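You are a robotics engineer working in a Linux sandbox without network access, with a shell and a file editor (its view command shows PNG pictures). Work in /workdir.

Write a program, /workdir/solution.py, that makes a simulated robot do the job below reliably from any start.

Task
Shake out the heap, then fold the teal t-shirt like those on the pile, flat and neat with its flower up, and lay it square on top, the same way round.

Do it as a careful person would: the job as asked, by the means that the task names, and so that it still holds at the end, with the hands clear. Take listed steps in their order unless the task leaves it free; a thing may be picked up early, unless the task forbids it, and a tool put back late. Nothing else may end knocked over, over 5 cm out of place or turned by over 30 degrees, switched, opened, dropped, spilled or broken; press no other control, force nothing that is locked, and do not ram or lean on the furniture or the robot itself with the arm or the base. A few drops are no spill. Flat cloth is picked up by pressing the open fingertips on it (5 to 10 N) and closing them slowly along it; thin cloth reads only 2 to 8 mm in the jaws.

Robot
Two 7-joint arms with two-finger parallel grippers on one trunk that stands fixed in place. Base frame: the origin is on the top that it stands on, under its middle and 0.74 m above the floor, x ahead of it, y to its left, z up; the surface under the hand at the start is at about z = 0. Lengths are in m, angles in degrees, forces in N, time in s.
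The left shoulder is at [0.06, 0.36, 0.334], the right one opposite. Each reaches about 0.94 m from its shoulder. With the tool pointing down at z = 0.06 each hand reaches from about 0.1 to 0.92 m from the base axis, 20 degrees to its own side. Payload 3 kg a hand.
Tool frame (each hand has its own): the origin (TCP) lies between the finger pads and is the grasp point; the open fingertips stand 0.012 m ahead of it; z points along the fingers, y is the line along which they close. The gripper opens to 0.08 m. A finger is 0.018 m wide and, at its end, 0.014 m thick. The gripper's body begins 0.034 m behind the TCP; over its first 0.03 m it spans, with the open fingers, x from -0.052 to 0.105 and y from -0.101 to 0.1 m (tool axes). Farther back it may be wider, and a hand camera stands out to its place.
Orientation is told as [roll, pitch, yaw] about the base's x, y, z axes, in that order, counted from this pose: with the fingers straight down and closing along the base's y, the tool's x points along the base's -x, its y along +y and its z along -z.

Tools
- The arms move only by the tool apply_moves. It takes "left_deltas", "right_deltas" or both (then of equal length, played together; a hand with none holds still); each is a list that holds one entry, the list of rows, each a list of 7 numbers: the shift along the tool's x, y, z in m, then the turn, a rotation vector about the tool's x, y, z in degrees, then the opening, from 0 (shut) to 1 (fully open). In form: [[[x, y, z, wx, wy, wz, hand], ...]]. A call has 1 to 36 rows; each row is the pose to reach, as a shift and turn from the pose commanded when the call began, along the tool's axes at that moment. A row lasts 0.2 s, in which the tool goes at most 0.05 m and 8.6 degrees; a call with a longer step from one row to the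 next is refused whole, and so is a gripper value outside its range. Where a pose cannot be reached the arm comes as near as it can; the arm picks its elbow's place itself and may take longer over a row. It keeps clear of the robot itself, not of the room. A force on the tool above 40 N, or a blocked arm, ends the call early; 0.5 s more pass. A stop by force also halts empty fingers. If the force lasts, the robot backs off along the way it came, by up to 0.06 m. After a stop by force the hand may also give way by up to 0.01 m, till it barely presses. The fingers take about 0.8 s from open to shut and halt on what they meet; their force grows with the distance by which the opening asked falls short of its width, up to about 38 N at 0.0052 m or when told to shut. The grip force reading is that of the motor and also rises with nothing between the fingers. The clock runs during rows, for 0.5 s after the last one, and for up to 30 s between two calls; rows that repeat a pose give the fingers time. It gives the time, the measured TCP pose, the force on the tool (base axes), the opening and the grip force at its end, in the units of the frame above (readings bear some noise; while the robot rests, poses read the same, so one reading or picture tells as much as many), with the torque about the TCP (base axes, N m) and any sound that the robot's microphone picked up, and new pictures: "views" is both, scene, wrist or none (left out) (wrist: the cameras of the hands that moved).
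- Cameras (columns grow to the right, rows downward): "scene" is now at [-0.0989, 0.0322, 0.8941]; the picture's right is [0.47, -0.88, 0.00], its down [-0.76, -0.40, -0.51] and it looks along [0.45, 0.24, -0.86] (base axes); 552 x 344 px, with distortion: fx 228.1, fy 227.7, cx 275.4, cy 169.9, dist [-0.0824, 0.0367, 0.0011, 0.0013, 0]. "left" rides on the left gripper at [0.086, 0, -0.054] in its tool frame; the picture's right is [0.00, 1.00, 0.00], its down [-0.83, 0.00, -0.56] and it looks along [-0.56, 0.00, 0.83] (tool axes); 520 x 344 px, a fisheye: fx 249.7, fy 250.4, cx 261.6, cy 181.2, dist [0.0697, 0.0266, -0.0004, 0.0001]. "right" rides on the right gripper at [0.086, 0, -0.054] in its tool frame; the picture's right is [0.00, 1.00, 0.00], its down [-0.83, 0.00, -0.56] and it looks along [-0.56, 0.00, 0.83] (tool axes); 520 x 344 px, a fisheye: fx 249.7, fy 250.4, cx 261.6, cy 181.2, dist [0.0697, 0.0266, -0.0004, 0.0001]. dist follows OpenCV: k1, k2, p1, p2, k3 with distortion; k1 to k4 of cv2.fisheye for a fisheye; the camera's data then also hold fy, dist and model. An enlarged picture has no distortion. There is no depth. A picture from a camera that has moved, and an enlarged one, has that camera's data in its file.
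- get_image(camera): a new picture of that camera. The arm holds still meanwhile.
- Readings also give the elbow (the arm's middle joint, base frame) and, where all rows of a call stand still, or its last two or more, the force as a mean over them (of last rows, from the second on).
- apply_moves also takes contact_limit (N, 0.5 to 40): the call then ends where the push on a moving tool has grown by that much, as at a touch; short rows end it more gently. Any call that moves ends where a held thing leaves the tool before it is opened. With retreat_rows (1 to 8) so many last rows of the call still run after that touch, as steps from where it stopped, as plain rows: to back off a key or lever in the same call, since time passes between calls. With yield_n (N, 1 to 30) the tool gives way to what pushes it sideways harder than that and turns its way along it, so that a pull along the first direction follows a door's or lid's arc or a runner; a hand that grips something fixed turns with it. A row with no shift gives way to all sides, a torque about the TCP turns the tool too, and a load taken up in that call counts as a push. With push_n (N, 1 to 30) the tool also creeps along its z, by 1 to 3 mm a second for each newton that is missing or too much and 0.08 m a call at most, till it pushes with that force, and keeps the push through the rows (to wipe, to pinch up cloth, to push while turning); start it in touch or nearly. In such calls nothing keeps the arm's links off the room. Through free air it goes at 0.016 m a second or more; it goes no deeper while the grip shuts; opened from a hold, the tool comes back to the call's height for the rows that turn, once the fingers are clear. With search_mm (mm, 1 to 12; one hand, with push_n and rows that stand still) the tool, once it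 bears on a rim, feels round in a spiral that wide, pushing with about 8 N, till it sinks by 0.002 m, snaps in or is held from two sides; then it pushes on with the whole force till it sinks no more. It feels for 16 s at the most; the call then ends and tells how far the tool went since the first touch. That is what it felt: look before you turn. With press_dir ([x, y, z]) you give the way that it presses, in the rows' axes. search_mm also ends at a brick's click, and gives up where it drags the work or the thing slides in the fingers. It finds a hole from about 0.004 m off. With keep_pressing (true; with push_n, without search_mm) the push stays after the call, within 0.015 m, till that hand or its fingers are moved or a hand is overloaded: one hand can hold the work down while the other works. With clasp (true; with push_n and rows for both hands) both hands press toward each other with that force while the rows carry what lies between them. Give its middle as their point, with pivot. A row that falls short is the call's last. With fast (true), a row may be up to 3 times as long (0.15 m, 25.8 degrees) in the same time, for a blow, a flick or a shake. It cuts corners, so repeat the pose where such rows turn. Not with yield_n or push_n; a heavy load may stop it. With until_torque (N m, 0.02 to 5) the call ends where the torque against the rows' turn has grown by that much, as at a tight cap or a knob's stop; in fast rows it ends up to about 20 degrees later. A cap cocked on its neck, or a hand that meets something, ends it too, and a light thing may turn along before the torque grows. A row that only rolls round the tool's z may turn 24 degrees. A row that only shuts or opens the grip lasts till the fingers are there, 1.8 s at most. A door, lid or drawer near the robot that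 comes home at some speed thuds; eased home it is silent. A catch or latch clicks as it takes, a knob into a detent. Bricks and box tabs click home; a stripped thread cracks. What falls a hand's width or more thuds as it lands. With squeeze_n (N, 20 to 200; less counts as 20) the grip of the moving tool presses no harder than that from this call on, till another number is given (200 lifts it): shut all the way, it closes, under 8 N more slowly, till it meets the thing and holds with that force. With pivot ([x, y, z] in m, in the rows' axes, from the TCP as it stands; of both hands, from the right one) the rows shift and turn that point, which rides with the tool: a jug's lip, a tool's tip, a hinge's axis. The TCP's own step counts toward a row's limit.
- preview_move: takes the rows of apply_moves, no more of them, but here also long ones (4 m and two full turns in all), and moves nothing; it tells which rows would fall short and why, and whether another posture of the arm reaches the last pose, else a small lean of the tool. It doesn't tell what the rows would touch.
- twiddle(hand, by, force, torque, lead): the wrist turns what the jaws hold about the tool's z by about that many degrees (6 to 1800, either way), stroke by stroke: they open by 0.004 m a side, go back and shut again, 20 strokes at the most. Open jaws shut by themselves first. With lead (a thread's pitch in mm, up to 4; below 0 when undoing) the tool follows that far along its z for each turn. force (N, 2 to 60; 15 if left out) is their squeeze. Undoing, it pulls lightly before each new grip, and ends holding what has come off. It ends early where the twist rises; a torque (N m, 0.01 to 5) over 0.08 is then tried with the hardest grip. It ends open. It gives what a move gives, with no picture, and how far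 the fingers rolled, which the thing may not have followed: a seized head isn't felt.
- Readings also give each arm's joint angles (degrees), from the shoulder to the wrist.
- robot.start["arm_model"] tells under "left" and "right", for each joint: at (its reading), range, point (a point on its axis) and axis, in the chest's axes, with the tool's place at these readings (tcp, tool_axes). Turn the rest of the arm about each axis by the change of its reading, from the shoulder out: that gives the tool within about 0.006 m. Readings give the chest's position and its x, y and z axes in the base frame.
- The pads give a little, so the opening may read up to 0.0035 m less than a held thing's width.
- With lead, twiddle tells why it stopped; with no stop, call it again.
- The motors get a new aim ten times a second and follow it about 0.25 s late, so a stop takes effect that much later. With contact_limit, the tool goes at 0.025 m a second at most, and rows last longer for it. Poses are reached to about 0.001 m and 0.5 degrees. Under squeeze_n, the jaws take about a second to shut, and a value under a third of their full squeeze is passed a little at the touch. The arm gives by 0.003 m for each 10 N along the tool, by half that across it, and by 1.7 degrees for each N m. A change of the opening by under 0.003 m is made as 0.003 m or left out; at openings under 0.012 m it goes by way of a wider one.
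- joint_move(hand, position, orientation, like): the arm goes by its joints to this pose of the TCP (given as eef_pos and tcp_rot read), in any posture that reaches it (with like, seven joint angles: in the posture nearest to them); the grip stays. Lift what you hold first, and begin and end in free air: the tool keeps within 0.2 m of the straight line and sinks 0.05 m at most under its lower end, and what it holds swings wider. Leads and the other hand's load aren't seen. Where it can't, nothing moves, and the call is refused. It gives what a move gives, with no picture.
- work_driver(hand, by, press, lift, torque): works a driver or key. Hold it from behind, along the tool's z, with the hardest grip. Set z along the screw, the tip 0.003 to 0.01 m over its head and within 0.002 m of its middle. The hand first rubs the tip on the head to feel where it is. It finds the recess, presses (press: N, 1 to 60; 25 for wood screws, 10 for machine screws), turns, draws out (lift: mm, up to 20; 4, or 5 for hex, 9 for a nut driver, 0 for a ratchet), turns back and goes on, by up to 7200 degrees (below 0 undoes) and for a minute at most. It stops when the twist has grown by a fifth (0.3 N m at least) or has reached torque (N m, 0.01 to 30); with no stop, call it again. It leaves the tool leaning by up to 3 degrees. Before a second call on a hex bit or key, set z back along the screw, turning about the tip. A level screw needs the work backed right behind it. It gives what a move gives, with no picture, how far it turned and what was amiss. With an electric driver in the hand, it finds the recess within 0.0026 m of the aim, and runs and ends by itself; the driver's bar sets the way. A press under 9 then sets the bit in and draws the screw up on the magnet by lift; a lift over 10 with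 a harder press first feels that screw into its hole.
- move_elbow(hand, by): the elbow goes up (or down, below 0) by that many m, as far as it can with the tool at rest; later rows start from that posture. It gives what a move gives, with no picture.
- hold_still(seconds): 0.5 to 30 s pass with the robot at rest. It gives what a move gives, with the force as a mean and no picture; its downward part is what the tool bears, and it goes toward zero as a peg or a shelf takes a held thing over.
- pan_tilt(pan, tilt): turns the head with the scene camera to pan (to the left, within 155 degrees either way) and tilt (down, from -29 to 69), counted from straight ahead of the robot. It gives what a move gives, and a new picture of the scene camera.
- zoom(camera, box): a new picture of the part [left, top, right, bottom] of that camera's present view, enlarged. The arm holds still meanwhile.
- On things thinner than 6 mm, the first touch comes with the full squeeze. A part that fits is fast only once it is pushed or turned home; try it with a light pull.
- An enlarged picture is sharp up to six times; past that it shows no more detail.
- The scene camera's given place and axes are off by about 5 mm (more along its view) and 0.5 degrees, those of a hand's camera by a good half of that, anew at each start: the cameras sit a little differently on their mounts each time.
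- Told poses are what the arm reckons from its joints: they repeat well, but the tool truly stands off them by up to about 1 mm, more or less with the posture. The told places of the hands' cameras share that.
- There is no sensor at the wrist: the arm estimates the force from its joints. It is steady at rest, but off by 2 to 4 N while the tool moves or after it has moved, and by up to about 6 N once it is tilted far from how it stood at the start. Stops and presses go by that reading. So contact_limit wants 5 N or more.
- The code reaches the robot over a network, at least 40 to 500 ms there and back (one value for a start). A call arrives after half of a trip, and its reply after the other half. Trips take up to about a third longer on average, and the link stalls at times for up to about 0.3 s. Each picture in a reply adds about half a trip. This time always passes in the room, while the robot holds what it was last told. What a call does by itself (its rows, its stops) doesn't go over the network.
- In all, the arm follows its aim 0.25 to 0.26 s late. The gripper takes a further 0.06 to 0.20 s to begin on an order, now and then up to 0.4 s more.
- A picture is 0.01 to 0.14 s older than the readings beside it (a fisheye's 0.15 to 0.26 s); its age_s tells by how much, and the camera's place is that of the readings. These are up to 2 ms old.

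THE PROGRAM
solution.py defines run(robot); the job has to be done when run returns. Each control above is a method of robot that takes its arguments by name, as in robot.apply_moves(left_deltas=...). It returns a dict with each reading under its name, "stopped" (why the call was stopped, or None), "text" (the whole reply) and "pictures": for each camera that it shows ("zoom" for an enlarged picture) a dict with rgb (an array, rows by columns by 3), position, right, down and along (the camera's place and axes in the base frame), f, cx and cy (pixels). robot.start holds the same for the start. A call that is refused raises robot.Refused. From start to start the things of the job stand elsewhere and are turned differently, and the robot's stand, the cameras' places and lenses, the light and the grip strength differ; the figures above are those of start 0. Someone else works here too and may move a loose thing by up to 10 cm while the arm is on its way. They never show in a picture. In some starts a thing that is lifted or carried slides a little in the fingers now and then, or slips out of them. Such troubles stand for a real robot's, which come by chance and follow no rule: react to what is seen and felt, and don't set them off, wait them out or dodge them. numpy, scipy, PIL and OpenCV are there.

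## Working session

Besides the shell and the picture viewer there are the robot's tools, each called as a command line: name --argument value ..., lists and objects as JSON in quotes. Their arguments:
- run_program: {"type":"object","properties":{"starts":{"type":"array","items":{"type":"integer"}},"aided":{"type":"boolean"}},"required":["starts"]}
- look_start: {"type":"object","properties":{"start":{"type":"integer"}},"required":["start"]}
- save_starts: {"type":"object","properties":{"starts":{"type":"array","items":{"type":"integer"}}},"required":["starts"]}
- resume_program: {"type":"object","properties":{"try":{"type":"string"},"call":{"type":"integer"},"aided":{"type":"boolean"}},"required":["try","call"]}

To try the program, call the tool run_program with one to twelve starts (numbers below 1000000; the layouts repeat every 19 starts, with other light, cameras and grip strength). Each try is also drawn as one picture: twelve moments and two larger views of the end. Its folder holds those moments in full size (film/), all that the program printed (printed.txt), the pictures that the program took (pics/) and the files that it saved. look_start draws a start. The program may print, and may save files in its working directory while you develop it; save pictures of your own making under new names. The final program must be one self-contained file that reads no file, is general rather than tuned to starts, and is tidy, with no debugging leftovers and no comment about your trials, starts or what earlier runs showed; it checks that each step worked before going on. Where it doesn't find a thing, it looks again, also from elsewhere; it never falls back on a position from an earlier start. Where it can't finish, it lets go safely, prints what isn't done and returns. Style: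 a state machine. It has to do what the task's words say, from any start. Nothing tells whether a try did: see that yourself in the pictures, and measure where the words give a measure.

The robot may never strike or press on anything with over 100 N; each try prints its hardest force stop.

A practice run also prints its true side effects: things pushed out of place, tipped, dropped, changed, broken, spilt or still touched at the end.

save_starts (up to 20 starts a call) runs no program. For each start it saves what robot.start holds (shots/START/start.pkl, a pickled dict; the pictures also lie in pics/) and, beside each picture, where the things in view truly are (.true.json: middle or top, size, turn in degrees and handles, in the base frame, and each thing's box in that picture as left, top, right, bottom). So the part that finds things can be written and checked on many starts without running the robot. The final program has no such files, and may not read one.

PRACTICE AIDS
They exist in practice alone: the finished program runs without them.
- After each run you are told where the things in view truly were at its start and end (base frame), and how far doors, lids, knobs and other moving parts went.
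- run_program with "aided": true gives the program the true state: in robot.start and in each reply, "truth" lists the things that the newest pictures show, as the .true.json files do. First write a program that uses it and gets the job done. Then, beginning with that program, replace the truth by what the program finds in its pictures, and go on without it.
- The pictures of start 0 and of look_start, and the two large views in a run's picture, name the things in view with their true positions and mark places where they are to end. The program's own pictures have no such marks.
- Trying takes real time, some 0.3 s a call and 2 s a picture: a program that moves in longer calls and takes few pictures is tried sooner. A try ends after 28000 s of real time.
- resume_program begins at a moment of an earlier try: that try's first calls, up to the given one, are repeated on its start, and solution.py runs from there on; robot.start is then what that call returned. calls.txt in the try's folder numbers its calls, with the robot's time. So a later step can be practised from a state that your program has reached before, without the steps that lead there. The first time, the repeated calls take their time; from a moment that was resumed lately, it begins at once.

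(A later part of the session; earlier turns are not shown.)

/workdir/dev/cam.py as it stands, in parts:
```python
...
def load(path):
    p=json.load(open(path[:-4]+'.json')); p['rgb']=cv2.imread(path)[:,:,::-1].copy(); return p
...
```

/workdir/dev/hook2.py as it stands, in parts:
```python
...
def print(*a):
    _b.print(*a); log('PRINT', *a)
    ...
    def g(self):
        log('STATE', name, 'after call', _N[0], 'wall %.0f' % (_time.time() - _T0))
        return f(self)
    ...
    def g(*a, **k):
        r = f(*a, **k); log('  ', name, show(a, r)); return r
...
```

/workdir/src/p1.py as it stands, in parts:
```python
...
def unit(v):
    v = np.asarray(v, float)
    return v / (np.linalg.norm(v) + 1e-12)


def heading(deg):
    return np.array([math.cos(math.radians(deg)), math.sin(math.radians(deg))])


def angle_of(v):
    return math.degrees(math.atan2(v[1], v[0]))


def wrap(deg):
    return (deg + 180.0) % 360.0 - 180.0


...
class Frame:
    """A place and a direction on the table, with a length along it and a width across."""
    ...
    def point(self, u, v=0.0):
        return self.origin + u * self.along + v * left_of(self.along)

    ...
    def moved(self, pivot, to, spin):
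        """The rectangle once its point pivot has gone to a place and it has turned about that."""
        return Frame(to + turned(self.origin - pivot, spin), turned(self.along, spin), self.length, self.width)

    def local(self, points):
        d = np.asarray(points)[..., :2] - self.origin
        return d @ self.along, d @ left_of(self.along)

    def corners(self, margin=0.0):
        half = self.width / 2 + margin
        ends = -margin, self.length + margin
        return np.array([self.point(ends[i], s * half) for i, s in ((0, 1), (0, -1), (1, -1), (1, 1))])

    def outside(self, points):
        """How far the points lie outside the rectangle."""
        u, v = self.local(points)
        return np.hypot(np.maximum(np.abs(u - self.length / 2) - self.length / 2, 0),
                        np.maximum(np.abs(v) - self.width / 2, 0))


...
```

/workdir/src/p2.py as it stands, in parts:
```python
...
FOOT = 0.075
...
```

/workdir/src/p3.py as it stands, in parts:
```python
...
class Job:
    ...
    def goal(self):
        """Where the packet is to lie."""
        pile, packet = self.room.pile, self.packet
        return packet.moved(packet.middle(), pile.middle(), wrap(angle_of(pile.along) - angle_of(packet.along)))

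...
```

```bash
cd /workdir && cat dev/lg.sh; for r in 033_start50 033_start53 031_start40 031_start47; do echo == $r; f=$(ls runs/$r/log.txt runs/$r/*/log.txt 2>/dev/null | head -1); awk '/STATE check_packet/{p=1} p' $f | cut -c1-260 | head -48; done
```

```text
# usage: lg.sh run [from-state-regex] ; brief log without plain moves
grep -v TRUE runs/$1/log.txt | grep -v -E "^#[0-9]+ (apply|joint|move_)[^!]*$" | cut -c1-${2:-230}
== 033_start50
STATE check_packet after call 134 wall 1978
#135 apply n=8 t=342.9 w=1981 | r 0.529 -0.115 0.298 F 0.8 -0.9 1.0 w 0.0798 q 2 13 28 106 -6 85 2
#136 TRUE {"corners":[[0.392,-0.048,0.012],[0.401,-0.235,0.022],[0.614,-0.205,0.011],[0.601,-0.048,0.014]],"top_z":0.037,"own_corners":[[0.573,-0.085,0.007],[0.562,-0.179,0.009],[0.537,-0.162,0.011],[0.499,-0.054,0.021]],"lies_open":0.28,"neck":[0.609,-0.13,0.
#137 apply n=7 t=346.2 w=1987 | r 0.422 -0.508 0.359 F 0.1 0.2 -2.1 w 0.0798 q -22 -29 0 143 -0 66 -23
   as_folded Frame([0.391, -0.141] 5deg 0.226x0.191) [0.476, -0.133] 38.045 0.038
#138 apply n=11 t=350.0 w=1993 | r 0.274 0.118 0.286 F 1.1 -0.4 -1.0 w 0.0798 q -14 -18 73 133 50 52 88
#139 TRUE {"corners":[[0.392,-0.048,0.012],[0.401,-0.235,0.022],[0.614,-0.205,0.011],[0.601,-0.048,0.014]],"top_z":0.037,"own_corners":[[0.573,-0.085,0.007],[0.562,-0.179,0.009],[0.537,-0.162,0.011],[0.499,-0.054,0.021]],"lies_open":0.28,"neck":[0.609,-0.13,0.
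#140 apply n=10 t=353.1 w=1998 | r 0.420 -0.509 0.359 F 0.2 1.3 -1.5 w 0.0798 q -21 -29 -1 144 0 66 -23
   as_folded Frame([0.136, 0.157] 7deg 0.222x0.182) [0.202, 0.167] 42.71 0.037
   as_folded Frame([0.136, 0.157] 7deg 0.222x0.182) [0.202, 0.167] 42.71 0.037
STATE tow after call 140 wall 1998
   pinch {'left': [[0.409, -0.058, 0.02], -90.445, [0.124, 0.499, -0.858]]}
#141 apply n=8 t=356.6 w=2003 | l 0.399 -0.092 0.076 F 0.7 0.9 0.8 w 0.0451 q 41 39 20 103 -36 69 -6
#142 apply n=3 t=357.9 w=2008 | l 0.407 -0.066 0.032 F 1.1 -0.9 1.5 w 0.0451 q 40 41 18 106 -39 64 -5
#143 apply n=12 t=361.0 w=2037 | l 0.427 -0.060 0.023 F -1.5 0.2 5.8 w 0.0088 q 39 43 17 105 -40 63 -6
#144 apply n=6 t=363.1 w=2058 | l 0.376 0.040 0.066 F 2.6 0.2 0.7 w 0.0080 q 34 22 18 134 -49 50 -12
#144 TRUE {"corners":[[0.309,-0.111,0.032],[0.517,-0.164,0.006],[0.555,0.007,0.013],[0.38,0.057,0.054]],"top_z":0.075,"own_corners":[[0.519,-0.023,0.007],[0.48,-0.12,0.01],[0.464,-0.095,0.012],[0.456,0.028,0.023]],"lies_open":0.27,"neck":[0.538,-0.076,0.002]}
   PILE [[[0.246, 0.17, 0.031], -84.0], [[0.258, 0.178, 0.01], -86.0]]
#145 apply n=6 t=365.2 w=2082 | l 0.317 0.164 0.081 F 1.5 -0.3 -0.2 w 0.0080 q 29 4 17 160 -56 39 -14
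#145 TRUE {"corners":[[0.238,0.024,0.03],[0.442,-0.049,0.007],[0.489,0.123,0.012],[0.322,0.181,0.069]],"top_z":0.09,"own_corners":[[0.453,0.093,0.007],[0.408,-0.003,0.01],[0.394,0.024,0.012],[0.399,0.145,0.034]],"lies_open":0.26,"neck":[0.468,0.041,0.002]}
   PILE [[[0.244, 0.171, 0.031], -83.0], [[0.258, 0.179, 0.01], -86.0]]
#146 apply n=6 t=367.3 w=2110 | l 0.194 0.227 0.082 F 2.7 -0.3 0.4 w 0.0080 q 35 -1 24 169 -24 53 -16
#146 TRUE {"corners":[[0.19,0.246,0.064],[0.185,0.064,0.059],[0.395,0.085,0.051],[0.366,0.265,0.044]],"top_z":0.091,"own_corners":[[0.358,0.215,0.045],[0.353,0.101,0.045],[0.333,0.123,0.052],[0.278,0.244,0.058]],"lies_open":0.26,"neck":[0.376,0.179,0.026]}
   PILE [[[0.237, 0.177, 0.031], -81.0], [[0.256, 0.18, 0.01], -86.0]]
#147 apply n=3 t=368.8 w=2127 | l 0.142 0.241 0.074 F 3.0 0.5 2.7 w 0.0077 q 40 3 28 169 -17 56 -6
#147 TRUE {"corners":[[0.136,0.262,0.058],[0.149,0.079,0.061],[0.359,0.12,0.066],[0.312,0.298,0.057]],"top_z":0.085,"own_corners":[[0.308,0.245,0.052],[0.316,0.132,0.053],[0.291,0.151,0.052],[0.225,0.267,0.058]],"lies_open":0.28,"neck":[0.34,0.215,0.043]}
   PILE [[[0.237, 0.177, 0.031], -81.0], [[0.256, 0.18, 0.01], -86.0]]
   let_go {'left': [[0.142, 0.24, 0.074], -89.028, [-0.054, 0.737, -0.673]]}
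#148 apply n=1 t=370.4 w=2141 | l 0.142 0.241 0.074 F 2.3 1.0 2.4 w 0.0399 q 40 3 28 170 -17 56 -7
#149 apply n=3 t=371.7 w=2152 | l 0.146 0.189 0.120 F 2.7 1.2 0.7 w 0.0399 q 42 -3 31 162 -9 68 -12
#150 apply n=10 t=374.6 w=2157 | l 0.421 0.294 0.360 F 0.4 -0.5 -0.3 w 0.0798 q 8 -34 2 147 1 67 9
   goal Frame([0.134, 0.157] 7deg 0.226x0.191) [[0.123, 0.252], [0.145, 0.062], [0.369, 0.088], [0.347, 0.278]]
STATE check_stack after call 150 wall 2157
#151 apply n=11 t=377.6 w=2161 | r 0.274 0.117 0.341 F 0.1 -1.4 -1.7 w 0.0798 q -13 -27 67 129 52 64 88
#152 TRUE {"corners":[[0.122,0.261,0.062],[0.149,0.079,0.061],[0.358,0.12,0.066],[0.312,0.298,0.057]],"top_z":0.076,"own_corners":[[0.309,0.245,0.052],[0.316,0.132,0.053],[0.291,0.151,0.053],[0.226,0.267,0.058]],"lies_open":0.29,"neck":[0.34,0.215,0.043]}
#153 apply n=10 t=380.9 w=2167 | r 0.421 -0.509 0.359 F 0.1 0.3 -2.0 w 0.0798 q -21 -29 -1 144 -0 66 -22
#154 TRUE {"corners":[[0.122,0.261,0.062],[0.149,0.079,0.061],[0.358,0.12,0.066],[0.312,0.298,0.057]],"top_z":0.076,"own_corners":[[0.309,0.245,0.052],[0.316,0.132,0.053],[0.291,0.151,0.053],[0.226,0.267,0.058]],"lies_open":0.29,"neck":[0.34,0.215,0.043]}
   PILE [[[0.237, 0.177, 0.031], -81.0], [[0.256, 0.18, 0.01], -86.0]]
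PRINT check_stack: the packet sticks out beyond the pile
#155 TRUE {"corners":[[0.122,0.261,0.062],[0.149,0.079,0.061],[0.358,0.12,0.066],[0.312,0.298,0.057]],"top_z":0.076,"own_corners":[[0.309,0.245,0.052],[0.316,0.132,0.053],[0.291,0.151,0.053],[0.226,0.267,0.058]],"lies_open":0.29,"neck":[0.34,0.215,0.043]}
DEV STOP
PRINT The shirt lies folded on the pile.
== 033_start53
STATE check_packet after call 103 wall 1389
#104 apply n=7 t=220.7 w=1392 | r 0.447 0.017 0.295 F -0.2 -1.9 -0.9 w 0.0801 q 21 15 24 104 -0 84 15
#105 TRUE {"corners":[[0.315,0.066,0.012],[0.347,-0.102,0.015],[0.537,-0.082,0.014],[0.531,0.081,0.013]],"top_z":0.044,"own_corners":[[0.5,0.029,0.009],[0.479,-0.052,0.017],[0.433,-0.035,0.023],[0.437,0.014,0.008]],"lies_open":0.27,"neck":[0.532,-0.002,0.002]}
#106 apply n=6 t=222.7 w=1396 | r 0.419 -0.360 0.359 F 0.2 -2.4 0.4 w 0.0801 q 0 -35 0 148 0 67 -0
   as_folded Frame([0.323, -0.016] 5deg 0.222x0.180) [0.398, -0.003] 45.851 0.035
#107 apply n=7 t=224.9 w=1399 | l 0.160 0.603 0.287 F 0.9 -1.1 1.3 w 0.0801 q -30 -42 -28 157 -26 85 -10
#108 TRUE {"corners":[[0.315,0.066,0.012],[0.347,-0.102,0.015],[0.537,-0.082,0.014],[0.531,0.081,0.013]],"top_z":0.044,"own_corners":[[0.5,0.029,0.009],[0.479,-0.052,0.017],[0.433,-0.035,0.023],[0.437,0.014,0.008]],"lies_open":0.27,"neck":[0.532,-0.002,0.002]}
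#109 apply n=6 t=227.1 w=1402 | l 0.420 0.339 0.358 F 0.2 0.1 -0.4 w 0.0801 q 3 -35 0 148 0 67 3
   as_folded Frame([0.007, 0.631] -30deg 0.221x0.182) [0.068, 0.596] 42.263 0.037
   as_folded Frame([0.007, 0.631] -30deg 0.221x0.182) [0.068, 0.596] 42.263 0.037
STATE tow after call 109 wall 1402
   pinch {'left': [[0.337, 0.015, 0.02], 55.215, [-0.323, -0.637, -0.7]]}
#110 apply n=7 t=231.0 w=1408 | l 0.358 0.060 0.066 F -0.6 -1.9 3.2 w 0.0451 q 19 18 14 145 76 42 15
#111 apply n=3 t=232.2 w=1413 | l 0.344 0.031 0.034 F -1.0 0.3 3.4 w 0.0451 q 22 25 17 142 83 38 10
#112 apply n=12 t=235.2 w=1440 | l 0.355 0.013 0.025 F -1.6 2.4 4.3 w 0.0066 q 23 28 17 138 82 37 12
#113 apply n=9 t=237.6 w=1469 | l 0.251 0.170 0.029 F -0.3 -0.2 1.7 w 0.0066 q 17 18 10 157 52 46 -4
#113 TRUE {"corners":[[0.177,0.078,0.013],[0.346,-0.015,0.018],[0.427,0.117,0.023],[0.25,0.206,0.007]],"top_z":0.046,"own_corners":[[0.382,0.085,0.011],[0.315,0.034,0.018],[0.287,0.075,0.023],[0.322,0.111,0.008]],"lies_open":0.25,"neck":[0.385,0.056,0.002]}
   PILE [[[0.107, 0.573, 0.031], -121.0], [[0.115, 0.576, 0.01], -123.0]]
#114 apply n=9 t=240.1 w=1500 | l 0.261 0.380 0.027 F -0.4 0.5 2.8 w 0.0066 q 10 18 -12 158 2 50 -17
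#114 TRUE {"corners":[[0.15,0.338,0.013],[0.247,0.173,0.019],[0.385,0.245,0.023],[0.279,0.411,0.007]],"top_z":0.047,"own_corners":[[0.33,0.239,0.011],[0.246,0.23,0.018],[0.243,0.28,0.022],[0.292,0.293,0.008]],"lies_open":0.25,"neck":[0.317,0.215,0.002]}
   PILE [[[0.115, 0.576, 0.01], -123.0], [[0.107, 0.573, 0.031], -121.0]]
#115 apply n=9 t=242.6 w=1526 | l 0.170 0.551 0.079 F -0.3 -0.9 1.5 w 0.0066 q -7 7 -37 162 -22 55 -24
#115 TRUE {"corners":[[0.112,0.438,0.036],[0.266,0.361,0.028],[0.34,0.497,0.022],[0.177,0.582,0.054]],"top_z":0.081,"own_corners":[[0.295,0.465,0.009],[0.237,0.408,0.019],[0.21,0.449,0.023],[0.234,0.496,0.015]],"lies_open":0.22,"neck":[0.303,0.445,0.003]}
   PILE [[[0.114, 0.577, 0.01], -123.0], [[0.095, 0.583, 0.031], -121.0]]
#116 apply n=8 t=244.9 w=1554 | l 0.035 0.653 0.070 F -0.4 0.1 2.9 w 0.0066 q -24 19 -51 155 -25 48 -38
#116 TRUE {"corners":[[-0.004,0.528,0.057],[0.153,0.46,0.043],[0.211,0.612,0.06],[0.045,0.682,0.05]],"top_z":0.091,"own_corners":[[0.176,0.565,0.05],[0.133,0.493,0.055],[0.1,0.539,0.061],[0.113,0.592,0.05]],"lies_open":0.24,"neck":[0.177,0.546,0.056]}
   PILE [[[0.084, 0.591, 0.031], -123.0], [[0.109, 0.58, 0.01], -124.0]]
   let_go {'left': [[0.035, 0.654, 0.074], 20.139, [-0.63, -0.336, -0.7]]}
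#117 apply n=1 t=246.2 w=1566 | l 0.035 0.653 0.070 F -1.1 0.7 2.2 w 0.0395 q -24 19 -51 155 -25 48 -38
#118 apply n=3 t=247.4 w=1575 | l 0.078 0.677 0.119 F -3.4 -0.4 2.8 w 0.0395 q -19 10 -52 150 -25 61 -36
#119 apply n=9 t=250.0 w=1579 | l 0.419 0.341 0.358 F 0.8 -0.1 0.3 w 0.0794 q 11 -35 -7 148 -4 67 7
   goal Frame([0.007, 0.631] -30deg 0.222x0.180) [[0.052, 0.709], [-0.038, 0.553], [0.155, 0.442], [0.244, 0.598]]
STATE check_stack after call 119 wall 1579
#120 apply n=7 t=252.1 w=1582 | l 0.162 0.576 0.336 F 1.1 -0.3 1.6 w 0.0794 q -12 -60 -30 157 -35 100 -24
#121 TRUE {"corners":[[-0.004,0.528,0.056],[0.152,0.46,0.042],[0.213,0.611,0.065],[0.046,0.684,0.049]],"top_z":0.089,"own_corners":[[0.176,0.565,0.05],[0.133,0.493,0.054],[0.1,0.539,0.061],[0.113,0.592,0.05]],"lies_open":0.24,"neck":[0.177,0.545,0.055]}
#122 apply n=6 t=254.3 w=1586 | l 0.419 0.340 0.358 F -0.4 -0.6 -1.5 w 0.0794 q 12 -35 -8 148 -5 67 8
#123 TRUE {"corners":[[-0.004,0.528,0.056],[0.152,0.46,0.042],[0.213,0.611,0.065],[0.046,0.684,0.049]],"top_z":0.089,"own_corners":[[0.176,0.565,0.05],[0.133,0.493,0.054],[0.1,0.539,0.061],[0.113,0.592,0.05]],"lies_open":0.24,"neck":[0.177,0.545,0.055]}
   PILE []
PRINT check_stack: the packet does not lie square on the pile
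#124 TRUE {"corners":[[-0.004,0.528,0.056],[0.152,0.46,0.042],[0.213,0.611,0.065],[0.046,0.684,0.049]],"top_z":0.089,"own_corners":[[0.176,0.565,0.05],[0.133,0.493,0.054],[0.1,0.539,0.061],[0.113,0.592,0.05]],"lies_open":0.24,"neck":[0.177,0.545,0.055]}
DEV STOP
PRINT The shirt lies folded on the pile.
== 031_start40
STATE check_packet after call 98 wall 1237
#99 apply n=7 t=235.3 w=1241 | r 0.526 0.012 0.297 F -1.1 -2.1 0.0 w 0.0800 q 21 25 21 88 -4 90 12
#100 TRUE {"corners":[[0.383,0.069,0.015],[0.391,-0.106,0.016],[0.595,-0.088,0.012],[0.585,0.069,0.017]],"top_z":0.042,"own_corners":[[0.571,0.019,0.015],[0.552,-0.021,0.01],[0.512,-0.017,0.005],[0.447,0.067,0.015]],"lies_open":0.26,"neck":[0.587,0.001,0.003]}
#101 apply n=7 t=238.6 w=1246 | r 0.420 -0.359 0.359 F 0.3 -3.1 1.9 w 0.0800 q -1 -35 1 148 0 67 -0
   as_folded ['Frame([0.386, -0.018] 4deg 0.212x0.189)', [0.457, -0.008], 43.151, 0.035]
#102 apply n=5 t=240.4 w=1249 | l 0.278 0.491 0.290 F -0.7 0.1 0.6 w 0.0798 q 3 -47 -21 162 -29 83 -30
#103 TRUE {"corners":[[0.383,0.069,0.015],[0.391,-0.106,0.016],[0.595,-0.088,0.012],[0.585,0.069,0.017]],"top_z":0.042,"own_corners":[[0.571,0.019,0.015],[0.552,-0.021,0.01],[0.512,-0.017,0.005],[0.447,0.067,0.015]],"lies_open":0.26,"neck":[0.587,0.001,0.003]}
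#104 apply n=4 t=243.0 w=1254 | l 0.420 0.341 0.359 F -0.9 1.4 0.2 w 0.0798 q 11 -35 -7 148 -5 67 7
   as_folded ['Frame([0.121, 0.505] 7deg 0.216x0.177)', [0.185, 0.515], 46.346, 0.035]
   as_folded ['Frame([0.121, 0.505] 7deg 0.216x0.177)', [0.185, 0.515], 46.346, 0.035]
STATE tow after call 104 wall 1254
   pinch {'left': [[0.401, 0.056, 0.019], 28.79, [-0.162, -0.242, -0.957]]}
#105 apply n=6 t=246.9 w=1262 | l 0.410 0.075 0.084 F -0.9 1.8 1.3 w 0.0448 q 27 14 10 144 35 25 33
#106 apply n=3 t=249.0 w=1275 | l 0.403 0.062 0.032 F -2.5 2.3 1.3 w 0.0448 q 27 24 14 142 40 18 28
#107 apply n=12 t=252.1 w=1306 | l 0.410 0.044 0.025 F -2.0 2.1 6.0 w 0.0048 q 28 26 13 138 38 18 31
#108 apply n=36 t=260.1 w=1404 | l 0.153 0.559 0.073 F -1.3 1.8 2.3 w 0.0044 q -30 10 -32 157 5 59 -38
#109 apply n=1 t=261.0 w=1415 | l 0.143 0.565 0.071 F 0.0 0.8 2.3 w 0.0044 q -31 12 -33 156 6 60 -41
   let_go {'left': [[0.143, 0.565, 0.074], 38.839, [-0.306, -0.64, -0.705]]}
#110 apply n=1 t=262.3 w=1429 | l 0.143 0.565 0.071 F -0.6 1.0 2.2 w 0.0396 q -31 12 -33 156 6 60 -41
#111 apply n=3 t=263.6 w=1435 | l 0.164 0.610 0.121 F -1.1 0.7 1.6 w 0.0396 q -31 7 -35 148 2 71 -39
#112 apply n=7 t=265.9 w=1438 | l 0.419 0.340 0.358 F -1.1 0.5 -0.7 w 0.0796 q -4 -35 7 148 4 67 -0
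STATE check_stack after call 112 wall 1438
#113 apply n=5 t=267.6 w=1440 | l 0.279 0.489 0.338 F -0.5 -0.9 0.4 w 0.0796 q -9 -47 -8 157 -20 87 -39
#114 TRUE {"corners":[[0.12,0.566,0.064],[0.157,0.393,0.044],[0.347,0.441,0.07],[0.308,0.602,0.049]],"top_z":0.076,"own_corners":[[0.321,0.533,0.058],[0.306,0.491,0.052],[0.267,0.495,0.047],[0.186,0.57,0.049]],"lies_open":0.26,"neck":[0.324,0.531,0.062]}
#115 apply n=4 t=269.5 w=1444 | l 0.419 0.340 0.357 F -1.3 0.2 0.8 w 0.0796 q -4 -35 6 148 4 67 0
PRINT check_stack: the packet sticks out beyond the pile
#116 TRUE {"corners":[[0.12,0.566,0.064],[0.157,0.393,0.044],[0.347,0.441,0.07],[0.308,0.602,0.049]],"top_z":0.076,"own_corners":[[0.321,0.533,0.058],[0.306,0.491,0.052],[0.267,0.495,0.047],[0.186,0.57,0.049]],"lies_open":0.26,"neck":[0.324,0.531,0.062]}
DEV STOP
PRINT The shirt lies folded on the pile.
== 031_start47
STATE check_packet after call 149 wall 1852
#150 apply n=8 t=370.0 w=1855 | r 0.529 -0.091 0.297 F -0.9 0.1 0.0 w 0.0799 q 5 16 28 102 -6 86 5
#151 TRUE {"corners":[[0.39,-0.023,0.01],[0.401,-0.211,0.018],[0.604,-0.199,0.013],[0.599,-0.04,0.015]],"top_z":0.038,"own_corners":[[0.571,-0.087,0.009],[0.554,-0.173,0.007],[0.496,-0.131,0.005],[0.526,-0.072,0.011]],"lies_open":0.27,"neck":[0.606,-0.12,0.002
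#152 apply n=7 t=373.3 w=1861 | r 0.421 -0.489 0.360 F -1.7 0.5 -0.6 w 0.0799 q -20 -30 0 144 0 66 -20
   as_folded ['Frame([0.394, -0.115] 3deg 0.218x0.190)', [0.473, -0.115], 43.673, 0.036]
#153 apply n=11 t=377.1 w=1867 | r 0.282 0.149 0.290 F -1.0 0.3 -0.1 w 0.0799 q -17 -2 79 129 31 44 101
#154 TRUE {"corners":[[0.39,-0.023,0.01],[0.401,-0.211,0.018],[0.604,-0.199,0.013],[0.599,-0.04,0.015]],"top_z":0.038,"own_corners":[[0.571,-0.087,0.009],[0.554,-0.173,0.007],[0.496,-0.131,0.005],[0.526,-0.072,0.011]],"lies_open":0.27,"neck":[0.606,-0.12,0.002
#155 apply n=10 t=380.4 w=1872 | r 0.421 -0.490 0.360 F -1.3 0.7 0.5 w 0.0799 q -20 -30 0 144 -0 66 -20
   as_folded ['Frame([0.147, 0.232] -16deg 0.218x0.181)', [0.209, 0.213], 44.133, 0.036]
   as_folded ['Frame([0.147, 0.232] -16deg 0.218x0.181)', [0.209, 0.213], 44.133, 0.036]
STATE tow after call 155 wall 1872
   pinch {'left': [[0.408, -0.033, 0.02], 28.436, [-0.382, -0.344, -0.858]]}
#156 apply n=7 t=384.7 w=1878 | l 0.435 -0.008 0.077 F -1.2 0.1 -1.7 w 0.0446 q 18 27 20 126 34 40 35
#157 apply n=3 t=386.0 w=1882 | l 0.415 -0.025 0.033 F 0.5 2.1 -0.4 w 0.0446 q 20 34 22 125 35 34 34
#158 apply n=12 t=389.1 w=1909 | l 0.418 -0.047 0.021 F -1.9 4.9 8.5 w 0.0046 q 22 37 21 122 34 33 35
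#159 apply n=19 t=393.6 w=1956 | l 0.187 0.286 0.072 F 2.3 0.6 0.9 w 0.0043 q 1 2 15 170 18 54 11
   let_go {'left': [[0.191, 0.287, 0.074], 9.191, [-0.726, -0.056, -0.686]]}
#160 apply n=1 t=394.9 w=1968 | l 0.188 0.286 0.072 F 1.9 1.0 0.7 w 0.0403 q 1 2 14 170 18 54 11
#161 apply n=3 t=396.2 w=1977 | l 0.238 0.290 0.120 F 2.2 0.8 -2.6 w 0.0403 q -1 -4 12 163 13 67 12
#162 apply n=6 t=398.4 w=1985 | l 0.417 0.300 0.358 F 0.7 0.1 -2.7 w 0.0799 q -1 -35 9 148 5 67 5
STATE check_stack after call 162 wall 1985
#163 apply n=10 t=401.2 w=1988 | r 0.314 0.096 0.329 F -2.0 -0.9 1.8 w 0.0799 q -2 -14 53 133 54 57 79
#164 TRUE {"corners":[[0.103,0.13,0.051],[0.287,0.062,0.04],[0.348,0.231,0.05],[0.16,0.302,0.058]],"top_z":0.072,"own_corners":[[0.305,0.183,0.051],[0.253,0.096,0.029],[0.222,0.162,0.047],[0.268,0.214,0.052]],"lies_open":0.27,"neck":[0.323,0.143,0.04]}
#165 apply n=9 t=404.1 w=1994 | r 0.421 -0.491 0.360 F -2.1 -0.3 0.0 w 0.0799 q -21 -30 0 144 1 66 -21
PRINT check_stack: the packet sticks out beyond the pile
#166 TRUE {"corners":[[0.103,0.13,0.051],[0.287,0.062,0.04],[0.348,0.231,0.05],[0.16,0.302,0.058]],"top_z":0.072,"own_corners":[[0.305,0.183,0.051],[0.253,0.096,0.029],[0.222,0.162,0.047],[0.268,0.214,0.052]],"lies_open":0.27,"neck":[0.323,0.143,0.04]}
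DEV STOP
PRINT The shirt lies folded on the pile.
```

```bash
cd /workdir && cp -r src src_v7 && cat dev/mock.py && cat dev/tc.py && ls runs/033_start53/pics | tail -20
```

```text
"""Offline dry run: kinematic robot, painted pictures, scripted cloth."""
import sys,pickle,json,time
exec(open('src/p1.py').read()+open('src/p2.py').read()+open('src/p3.py').read())
PILES={0:(.163,.562,-17),1:None}
def dens(P,n=12):
    P=np.array(P,float); return np.vstack([np.linspace(a,b,n,endpoint=False) for a,b in zip(P,np.roll(P,-1,0))])
def shirt_poly(tuck):
    t=[(0.27,0.18),(0.36,0.18)] if tuck else [(0.27,0.205),(0.33,0.24)]
    h=[(0,0.157),(0.26,0.157)]+t+[(0.39,0.135),(0.44,0.055),(0.425,0)]
    return h+[(u,-v) for u,v in h[-2::-1]]
class Refused(Exception): pass
class Mock:
    Refused=Refused
    def __init__(s,n,case):
        s.start=pickle.load(open(f'shots/{n}/start.pkl','rb')); s.case=case
        s.arms={h:Arm(s.start,h) for h in HANDS}; s.q={h:np.array([s.start[h+'_joint angles']]) for h in HANDS}
        s.w={h:0.08 for h in HANDS}; s.t=0; s.head=s.start['head pan, tilt']
        T=json.load(open(f'shots/{n}/pics/000_scene.true.json'))['things']; c=np.array(T[0]['centre'][:2])
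        s.far=0.645 if c[0]<0.15 else 0.745; s.left=0.545 if c[1]<0 else 0.845
        import glob
        p=[t for m in (n,n+19) for f in glob.glob(f'shots/{m}/pics/*.true.json') for t in json.load(open(f))['things'] if 'yaw' in t]
        if p: p=max(p,key=lambda t:t['centre'][2]); pc,pa=np.array(p['centre'][:2]),p['yaw']+90
        else:
            b=[as_folded(x) for x in patches(s.start['pictures']['scene'],0.04,Room(s.far,s.left).bounds())]; b=[x for x in b if x][0]; pc,pa=b.point(b.length/2),angle_of(b.along)
        s.pile=Frame(pc-0.106*heading(pa),heading(pa),0.212,0.178)
        s.cloth=[c+0.085*heading(a) for a in range(0,360,30)]; s.cmd={h:s.fk(h) for h in HANDS}
        s.flower=None; s.worst={}; s.state=''; s.room=Room(s.far,s.left,s.pile,0.042); s.calls=0
    def fk(s,h):
        a=s.arms[h]; T,S=a.links(s.q[h]); return T[0,7]@a.tcp+S[0,7],T[0,7]@a.tool
    def reply(s,cams=()):
        s.calls+=1
        r={'t':s.t,'stopped':None,'text':'','pictures':{c:s.paint(c) for c in cams}}
        for h in HANDS:
            p,R=s.fk(h); r[h+'_eef_pos']=p; r[h+'_tcp_rot']=Rotation.from_matrix(R@TOOL_DOWN).as_euler('xyz',degrees=True)
            r[h+'_gripper_width']=s.w[h]; r[h+'_joint angles']=s.q[h][0]
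        return r
    def paint(s,cam):
        if cam in HANDS:
            pic=dict(s.start['pictures'][cam]); p,R=s.fk(cam)
            pic.update(position=p+R@HAND_CAMERA,right=R[:,1],down=R@[-.829,0,-.559],along=R@[-.559,0,.829])
        else:
            pic=dict(s.start['pictures']['scene']); pan,tilt=s.head; R=turn(UP,pan)@turn(ACROSS,tilt)
            pic.update(right=-R[:,1],down=-R[:,2],along=R[:,0])
        H,W=pic['rgb'].shape[:2]; im=np.full((H,W,3),(120,115,110),np.uint8)
        d=rays(pic,np.mgrid[:W,:H].reshape(2,-1).T); g=pic['position']-d*(pic['position'][2]/np.minimum(d[:,2:],-1e-6))
        im[((g[:,0]<s.far)&(g[:,0]>-.1)&(g[:,1]<s.left)&(g[:,1]>s.left-1.24)).reshape(W,H).T]=(160,125,85)
        def poly(P,z,c):
            P=np.insert(dens(P),2,z,axis=1)
            if ((P-pic['position'])@pic['along']).min()>0.03: cv2.fillPoly(im,[np.rint(project(pic,P)*8).astype(np.int32)],c,shift=3)
        def flower(c,z):
            for k in range(5): poly([c+0.025*heading(72*k)+0.011*heading(a) for a in range(0,360,30)],z,(230,230,220))
        if cam in HANDS or s.left<0.6:
            poly(s.pile.corners(),0.042,(40,130,140)); flower(s.pile.point(0.075),0.042)
        if s.cloth is not None: poly(s.cloth,0.006,(40,130,140))
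        if s.flower is not None: flower(s.flower,0.01)
        pic['rgb']=im; return pic
    def note(s):
        b={h:s.arms[h].balls(s.q[h])[0] for h in HANDS}
        v=dict(arms=gap(b['left'],RADIUS,b['right'],RADIUS),wall=min(s.room.to_walls(x) for x in b.values()),gnd=min(s.room.to_ground(x) for x in b.values()),q6=min(q[0,5] for q in s.q.values()),own=min(gap(x[WRIST],RADIUS[WRIST],x[TRUNK],RADIUS[TRUNK]) for x in b.values()))
        w=s.worst.setdefault(s.state,{})
        for k in v: w[k]=min(w.get(k,9),v[k])
    def apply_moves(s,views=None,fast=False,push_n=None,**k):
        hs=[h for h in HANDS if h+'_deltas' in k]; n=len(k[hs[0]+'_deltas'][0]); assert n<=36
        base=dict(s.cmd)
        for i in range(n):
            for h in hs:
                row=k[h+'_deltas'][0][i]; assert 0<=row[6]<=1
                p=base[h][0]+base[h][1]@row[:3]; R=base[h][1]@Rotation.from_rotvec(row[3:6],degrees=True).as_matrix()
                f=3 if fast else 1
                if np.linalg.norm(p-s.cmd[h][0])>0.05*f or np.degrees(Rotation.from_matrix(R.T@s.cmd[h][1]).magnitude())>8.6*f: raise Refused('step')
                s.cmd[h]=p,R
                s.q[h],m=s.arms[h].solve(s.q[h],(p-(0.008*UP if push_n else 0))[None],R[None],8); s.w[h]=max(0.003,row[6]*JAW)
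                w=s.worst.setdefault(s.state,{}); w['miss']=min(w.get('miss',0),-m[0])
            s.note(); s.t+=0.2
        if push_n:
            for h in hs: s.cmd[h]=s.fk(h)
        s.t+=0.7
        if views and s.state=='fold_half': s.cloth=[p-[0.11,0] for p in s.cloth]
        return s.reply(hs if views else ())
    def get_image(s,camera): return s.reply([camera])
    def pan_tilt(s,pan,tilt): s.head=pan,tilt; return s.reply(['scene'])
    def zoom(s,camera,box): return {'pictures':{'zoom':s.paint('scene')}}
    def move_elbow(s,hand,by):
        s.q[hand]=s.arms[hand].upright(*s.fk(hand))[None]; s.t+=2; return s.reply()
    def joint_move(s,hand,position,orientation,like):
        s.swings=getattr(s,'swings',0)+1
        for q in np.linspace(s.q[hand][0],like,20): s.q[hand]=q[None]; s.note()
        s.cmd[hand]=s.fk(hand); s.t+=2; return s.reply()
_choose=Rig.choose
DEBUG=[False]
def why(rig,offers):
    res=rig.rehearse({h:[w for _,w in o] for h,o in offers.items()})
    for h in offers:
        balls,room,strain=res[h]; print('   why unreachable',int(np.isinf(strain).sum())); room=np.where(np.isinf(strain),-9+room,room)
        i=int(np.argmax(room)); b=balls[i]
        terms=dict(wall=rig.room.to_walls(b)-.015,own=gap(b[:,WRIST],RADIUS[WRIST],b[:,TRUNK],RADIUS[TRUNK])-.02,mast=gap(b[:,WRIST],RADIUS[WRIST],MAST[:,:3],MAST[:,3])-.01,gnd=3*rig.room.to_ground(b))
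        w=offers[h][i][1]
        print('   why',h,'ok',int((room>=0).sum()),'/',len(room),'best',round(room[i],3),'cost',offers[h][i][0],{k:(round(float(v.min()),3),int(v.argmin())) for k,v in terms.items()},'of',len(b),np.round(w[1 if len(w)>1 else 0][0],3))
    g=[(gap(res['left'][0][i],RADIUS,res['right'][0][j],RADIUS),i,j) for i in (np.where((res['left'][1]>=0)&np.isfinite(res['left'][2]))[0] if 'left' in offers else [0])[:120] for j in (np.where((res['right'][1]>=0)&np.isfinite(res['right'][2]))[0] if 'right' in offers else [0])[:120]]
    if g: x=max(g,key=lambda x:x[0].min()); k=int(x[0].argmin()); a,b=res['left'][0][x[1],k],res['right'][0][x[2],k]; d=cdist(a,b)-RADIUS[:,None]-RADIUS; print('   why arms',np.round(x[0],3).tolist(),np.unravel_index(d.argmin(),d.shape),a[-6].round(2),b[-6].round(2))
def choose(self,offers,*a):
    r=_choose(self,offers,*a)
    if r is None and DEBUG[0] and not a: why(self,offers)
    return r
Rig.choose=choose
_safe=Rig.safe
def safe(self,ways):
    r=_safe(self,ways)
    if not r and DEBUG[0]: why(self,{h:[(0,w)] for h,w in ways.items()}); print({h:self.joints(h).round() for h in HANDS},{h:yaw_of(self.axes(h)) for h in HANDS})
    return r
Rig.safe=safe
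def dry(n,case,verbose=False):
    DEBUG[0]=verbose; m=Mock(n,case); job=Job(m); G=globals(); job.check_stack=lambda:None
    G['hanging_outline']=lambda pic,grip: np.rint(project(pic,np.array([grip,grip-(0.47 if job.passes else 0.3)*UP,grip-0.1*ACROSS]))).astype(int)
    G['lowest_tip']=lambda sc,a,b,grip: grip+[-0.03,0.03*(-1)**n,-(0.43 if job.passes else 0.24)]
    orig=job.let_go
    m.hem=np.array([-1.,0]); Patch.seam=lambda p,f: 0.05*(f.along@m.hem>0.9); m.up=case=='F'
    def let_go(hands,*a,**k):
        L,R=[job.rig.place(h)[:2] for h in HANDS]; st=m.state; c=(L+R)/2; m.flower=None
        if st=='spread_by_corners':
            j=1 if n%2 else -1; m.cloth=[c+[x,j*y] for x,y in ((-.01,.26),(.05,.2),(.18,.05),(.25,-.07),(.27,-.14),(.15,-.15),(.03,-.2),(-.01,-.26))]
        elif st=='spread_by_sleeves':
            m.cloth=[c+p for p in ((-.01,.235),(.05,.2),(.06,.157),(.33,.157),(.33,-.157),(.06,-.157),(.05,-.2),(-.01,-.235))]
            m.hem=np.array([-1.,0])
            if case in 'STUV' and not hasattr(m,'did'):
                m.did=1
                m.hem=heading((90,-90,70,-110)['STUV'.index(case)]+10*(n%3-1)); f=Frame(c+[0.18,0]-0.2*m.hem,m.hem); m.cloth=[f.point(*p) for p in shirt_poly(1)]
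        elif st=='spread_by_hem':
            d=np.array([-1.,0]); m.hem=d; m.f=Frame(c-0.025*d,d); m.P=np.array(shirt_poly(n%2)); m.cloth=[m.f.point(*p) for p in m.P]
            if case=='R' and not hasattr(m,'did'): m.did=1; m.f=Frame(c-0.025*d,d); m.cloth=[m.f.point(min(p[0],0.37),p[1]*0.94) for p in m.P]
            if m.up: m.flower=m.f.point(0.29)
        elif st in ('turn_over','spread_by_shoulders'):
            d=np.array([-1.,0]) if st!='turn_over' else np.array([0,1.])*np.sign((R-L)[0]); m.hem=d; m.up=False
            kk=0.33 if st!='turn_over' else 0.28
            f=Frame(c-kk*d,d); m.cloth=[f.point(min(p[0],kk+0.02),p[1]) for p in shirt_poly(1)]
        elif st=='fold_side':
            sd=job.sides_left[0]; m.P[:,1]=sd*np.minimum(sd*m.P[:,1],job.crease(m.P[:,0])); m.cloth=[m.f.point(*p) for p in m.P]
        elif st=='fold_half':
            m.cloth=[c+p for p in ((-.175,.09),(.03,.092),(.045,.05),(.045,-.05),(.03,-.092),(-.175,-.09))]; m.flower=c+[-0.095,0]
        elif st=='tow': m.cloth=None
        if verbose or st=='tow': print('   release',st,[(h,np.round(job.rig.place(h),3).tolist(),round(yaw_of(job.rig.axes(h))),round(math.degrees(math.acos(min(1,-job.rig.axes(h)[2,2]))))) for h in hands])
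        orig(hands,*a,**k)
    job.let_go=let_go
    state=job.survey; out=[]
    while state:
        m.state=state.__name__; t=time.time(); t0=m.t
        try: state=state()
        except Trouble as e:
            import traceback
            print(n,case,'TROUBLE in',m.state,e,[f.name+':%d'%f.lineno for f in traceback.extract_tb(e.__traceback__)][1:]); return job,m
        if verbose: print(m.state,'cpu %.1f sim %.0f'%(time.time()-t,m.t-t0),{k:round(float(v),3) for k,v in m.worst.get(m.state,{}).items()})
    print(n,case,'turned'*('turn_over' in m.worst),job.spreads,getattr(m,'swings',0),'ok t=%.0f calls=%d middle=%.2f top=%.3f'%(m.t,m.calls,job.middle,job.room.pile_top),{k:(round(float(min(w[k] for w in m.worst.values())),3),min(m.worst,key=lambda s:m.worst[s][k])) for k in ('arms','wall','q6','gnd','own')})
    return job,m
if __name__=='__main__':
    ns=[int(a) for a in sys.argv[2:]]
    for n in ns:
        for case in sys.argv[1].replace('v',''): dry(n,case,'v' in sys.argv[1])
# top views centred on given points: tc.py file:x,y,z ...
import sys; sys.path.insert(0,'dev')
from cam import *
ims=[]
for a in sys.argv[1:]:
    f,c=a.split(':'); c=[float(v) for v in c.split(',')]; x,y,z=c[:3]; r=c[3] if len(c)>3 else 0.165
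    im=topview(load(f),x-r,x+r,y-r,y+r,r/275,z,True)[:550,:550,::-1].astype(np.float32)
    im=np.clip(255*(im/np.percentile(im,99))**0.9,0,255).astype(np.uint8).copy(); im=cv2.resize(im,(550,550))
    cv2.putText(im,f.replace('runs/','').replace('pics/',''),(3,im.shape[0]-6),0,.45,(0,255,255),1); ims.append(im)
n=min(3,len(ims))
while len(ims)%n: ims.append(ims[0]*0)
cv2.imwrite('pics/m.png',np.vstack([np.hstack(ims[i:i+n]) for i in range(0,len(ims),n)]))
141_scene.json
141_scene.png
142_left.json
142_left.png
142_scene.json
142_scene.png
143_left.json
143_left.png
143_scene.json
143_scene.png
144_left.json
144_left.png
144_scene.json
144_scene.png
149_left.json
149_left.png
151_scene.json
151_scene.png
152_scene.json
152_scene.png
```

```bash
cd /workdir && cat > dev/st.py <<'EOF'
exec(open('src/p1.py').read()+open('src/p2.py').read()+open('src/p3.py').read())
import time
posts=np.array([(0.06,0.36,FOOT),(0.06,-.36,FOOT),(0.04,0,0.045)])
def track(packet, goal, side):
    held=packet.point(0.016,side*(packet.width/2-0.016))
    centre=packet.point(0.44*packet.length)
    lever = np.linalg.norm(held - centre)
    drawbar = lever + (packet.length ** 2 + packet.width ** 2) / (12 * lever)
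    grips = held, goal.point(*packet.local(held))
    first, last = (unit(grip - f.point(0.44*f.length)) for grip, f in zip(grips, (packet, goal)))
    s, tracks = np.linspace(0, 1, 10)[:, None], []
    for straight, lead, trail in itertools.product((0.02, 0.06, 0.1, 0.14), (0.2, 0.35, 0.5), (0.2, 0.35, 0.5)):
        a, b = grips[0] - drawbar * first, grips[1] - (drawbar + straight) * last
        far = np.linalg.norm(b - a)
        knots = np.array([a, a + lead * far * first, b - trail * far * last, b])
        axles = np.hstack([(1 - s) ** 3, 3 * s * (1 - s) ** 2, 3 * s * s * (1 - s), s ** 3]) @ knots
        bars = np.array([unit(d) for d in np.hstack([(1 - s) ** 2, 2 * s * (1 - s), s * s]) @ np.diff(knots, axis=0)] + [last] * 2)
        places = np.vstack([axles, b + straight / 2 * last, b + straight * last]) + drawbar * bars
        spins = [wrap(angle_of(bar) - angle_of(first)) for bar in bars]
        steering = max(abs(wrap(angle_of(step) - angle_of(bar)))
                       for step, bar in zip(np.diff(places, axis=0), bars[1:] + bars[:-1]))
        room = min((packet.moved(grips[0], place, spin).outside(posts) - posts[:, 2]).min() for place, spin in zip(places, spins))
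        tracks.append((steering - 150 * straight + 1000 * max(0.0, 0.025 - room), steering, straight, room, places))
    return min(tracks, key=lambda track: track[0])
def F(c,a,L=0.222,W=0.184): return Frame(np.array(c)-L/2*heading(a),heading(a),L,W)
if __name__=='__main__':
    import pickle,glob,json
    for n in range(19):
        p=[t for m in (n,n+19) for f in glob.glob(f'shots/{m}/pics/*.true.json') for t in json.load(open(f))['things'] if 'yaw' in t]
        if not p: print(n,'?'); continue
        p=max(p,key=lambda t:t['centre'][2]); g=F(p['centre'][:2],p['yaw']+90)
        A=n in (4,8,15,17); mid=min(0,g.corners()[:,1].min()-.215)
        pk=F((0.43 if A else 0.5,mid-.01),4)
        print(n,p['centre'][:2],p['yaw']+90,[np.round(track(pk,g,s)[:4],3).tolist() for s in (1,-1)])
EOF
python3 dev/st.py
```

```text
0 [0.163, 0.562] -17.0 [[39.719, 17.91, 0.1, -0.012], [56.093, 77.093, 0.14, 0.056]]
1 [0.249, 0.513] -12.0 [[13.669, 34.669, 0.14, 0.031], [58.651, 79.651, 0.14, 0.031]]
2 [0.226, 0.519] 6.0 [[38.311, 45.213, 0.14, 0.011], [67.716, 74.618, 0.14, 0.011]]
3 [0.182, 0.556] -10.0 [[26.518, 26.566, 0.14, 0.004], [55.952, 76.952, 0.14, 0.047]]
4 [0.12, 0.566] -10.0 [[72.152, 25.59, 0.1, -0.037], [56.073, 77.073, 0.14, 0.046]]
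5 [0.259, 0.552] 15.0 [[34.239, 55.239, 0.14, 0.062], [56.397, 77.397, 0.14, 0.062]]
6 ?
7 ?
8 [0.181, 0.567] 4.0 [[28.717, 45.065, 0.14, 0.02], [54.109, 75.109, 0.14, 0.034]]
9 ?
10 ?
11 [0.248, 0.52] -7.0 [[20.403, 41.403, 0.14, 0.031], [57.854, 78.854, 0.14, 0.031]]
12 [0.246, 0.17] 6.0 [[28.072, 37.072, 0.06, 0.053], [57.263, 78.263, 0.14, 0.051]]
13 [0.183, 0.562] -5.0 [[27.024, 24.875, 0.02, 0.02], [55.396, 76.396, 0.14, 0.045]]
14 ?
15 [0.107, 0.573] -31.0 [[92.56, 13.56, 0.14, -0.075], [56.593, 77.593, 0.14, 0.04]]
16 ?
17 [0.161, 0.569] -8.0 [[40.545, 30.917, 0.06, 0.006], [57.174, 78.174, 0.14, 0.054]]
18 [0.25, 0.513] -17.0 [[7.59, 27.727, 0.14, 0.024], [58.957, 79.957, 0.14, 0.038]]
```

```bash
cd /workdir && cat > dev/st2.py <<'EOF'
exec(open('dev/st.py').read().split("if __name__")[0])
for name,g in (('15',F((0.107,0.573),-31)),('4',F((0.12,0.566),-10))):
    pk=F((0.43,-.01),4); res=[]
    for x,y,a in itertools.product(np.arange(0.26,0.47,0.04),np.arange(0.12,0.46,0.04),range(-120,-39,15)):
        s=F((x,y),a)
        if g.outside(s.corners()).min()<0.01: continue
        t1=track(pk,s,1); 
        if t1[3]<0: continue
        t2=track(s,g,-1)
        if t2[3]<0: continue
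        res.append((max(t1[1],t2[1]),x,y,a,*t1[1:4],*t2[1:4]))
    res.sort()
    print(name); 
    for r in res[:10]: print(np.round(r,3).tolist())
EOF
time python3 dev/st2.py; python3 dev/tc.py runs/033_start53/pics/149_left.png:0.3,0.5,0.02,0.35 runs/033_start53/pics/152_scene.png:0.3,0.45,0.02,0.4
```

```text
15
[38.721, 0.46, 0.44, -90.0, 38.721, 0.06, 0.063, 38.242, 0.02, 0.04]
[41.575, 0.46, 0.4, -90.0, 35.867, 0.02, 0.092, 41.575, 0.02, 0.04]
[43.594, 0.46, 0.44, -75.0, 41.134, 0.14, 0.095, 43.594, 0.02, 0.04]
[44.098, 0.46, 0.44, -105.0, 44.098, 0.02, 0.053, 38.018, 0.02, 0.04]
[44.11, 0.46, 0.44, -60.0, 41.234, 0.14, 0.153, 44.11, 0.02, 0.04]
[44.278, 0.42, 0.44, -90.0, 37.776, 0.02, 0.043, 44.278, 0.02, 0.04]
[48.954, 0.42, 0.4, -90.0, 41.882, 0.02, 0.056, 48.954, 0.02, 0.04]
[49.156, 0.42, 0.44, -75.0, 39.634, 0.1, 0.071, 49.156, 0.02, 0.04]
[49.923, 0.42, 0.44, -60.0, 32.93, 0.14, 0.111, 49.923, 0.02, 0.04]
[50.487, 0.42, 0.44, -105.0, 50.487, 0.02, 0.021, 44.211, 0.02, 0.04]
4
[68.428, 0.46, 0.44, -120.0, 53.551, 0.02, 0.027, 68.428, 0.14, 0.046]
[68.689, 0.46, 0.32, -120.0, 65.89, 0.06, 0.039, 68.689, 0.14, 0.046]
[68.748, 0.46, 0.36, -120.0, 58.052, 0.02, 0.032, 68.748, 0.14, 0.046]
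[68.842, 0.46, 0.4, -120.0, 56.654, 0.02, 0.049, 68.842, 0.14, 0.046]
[68.859, 0.46, 0.44, -105.0, 44.098, 0.02, 0.053, 68.859, 0.14, 0.046]
[69.141, 0.46, 0.44, -90.0, 38.721, 0.06, 0.063, 69.141, 0.14, 0.046]
[69.198, 0.46, 0.4, -105.0, 53.296, 0.06, 0.044, 69.198, 0.14, 0.046]
[69.213, 0.46, 0.2, -90.0, 63.187, 0.02, 0.162, 69.213, 0.14, 0.046]
[69.311, 0.46, 0.36, -105.0, 67.828, 0.14, 0.032, 69.311, 0.14, 0.046]
[69.37, 0.46, 0.16, -75.0, 61.946, 0.02, 0.179, 69.37, 0.14, 0.046]
real	0m14.063s
user	0m13.566s
sys	0m0.079s
```

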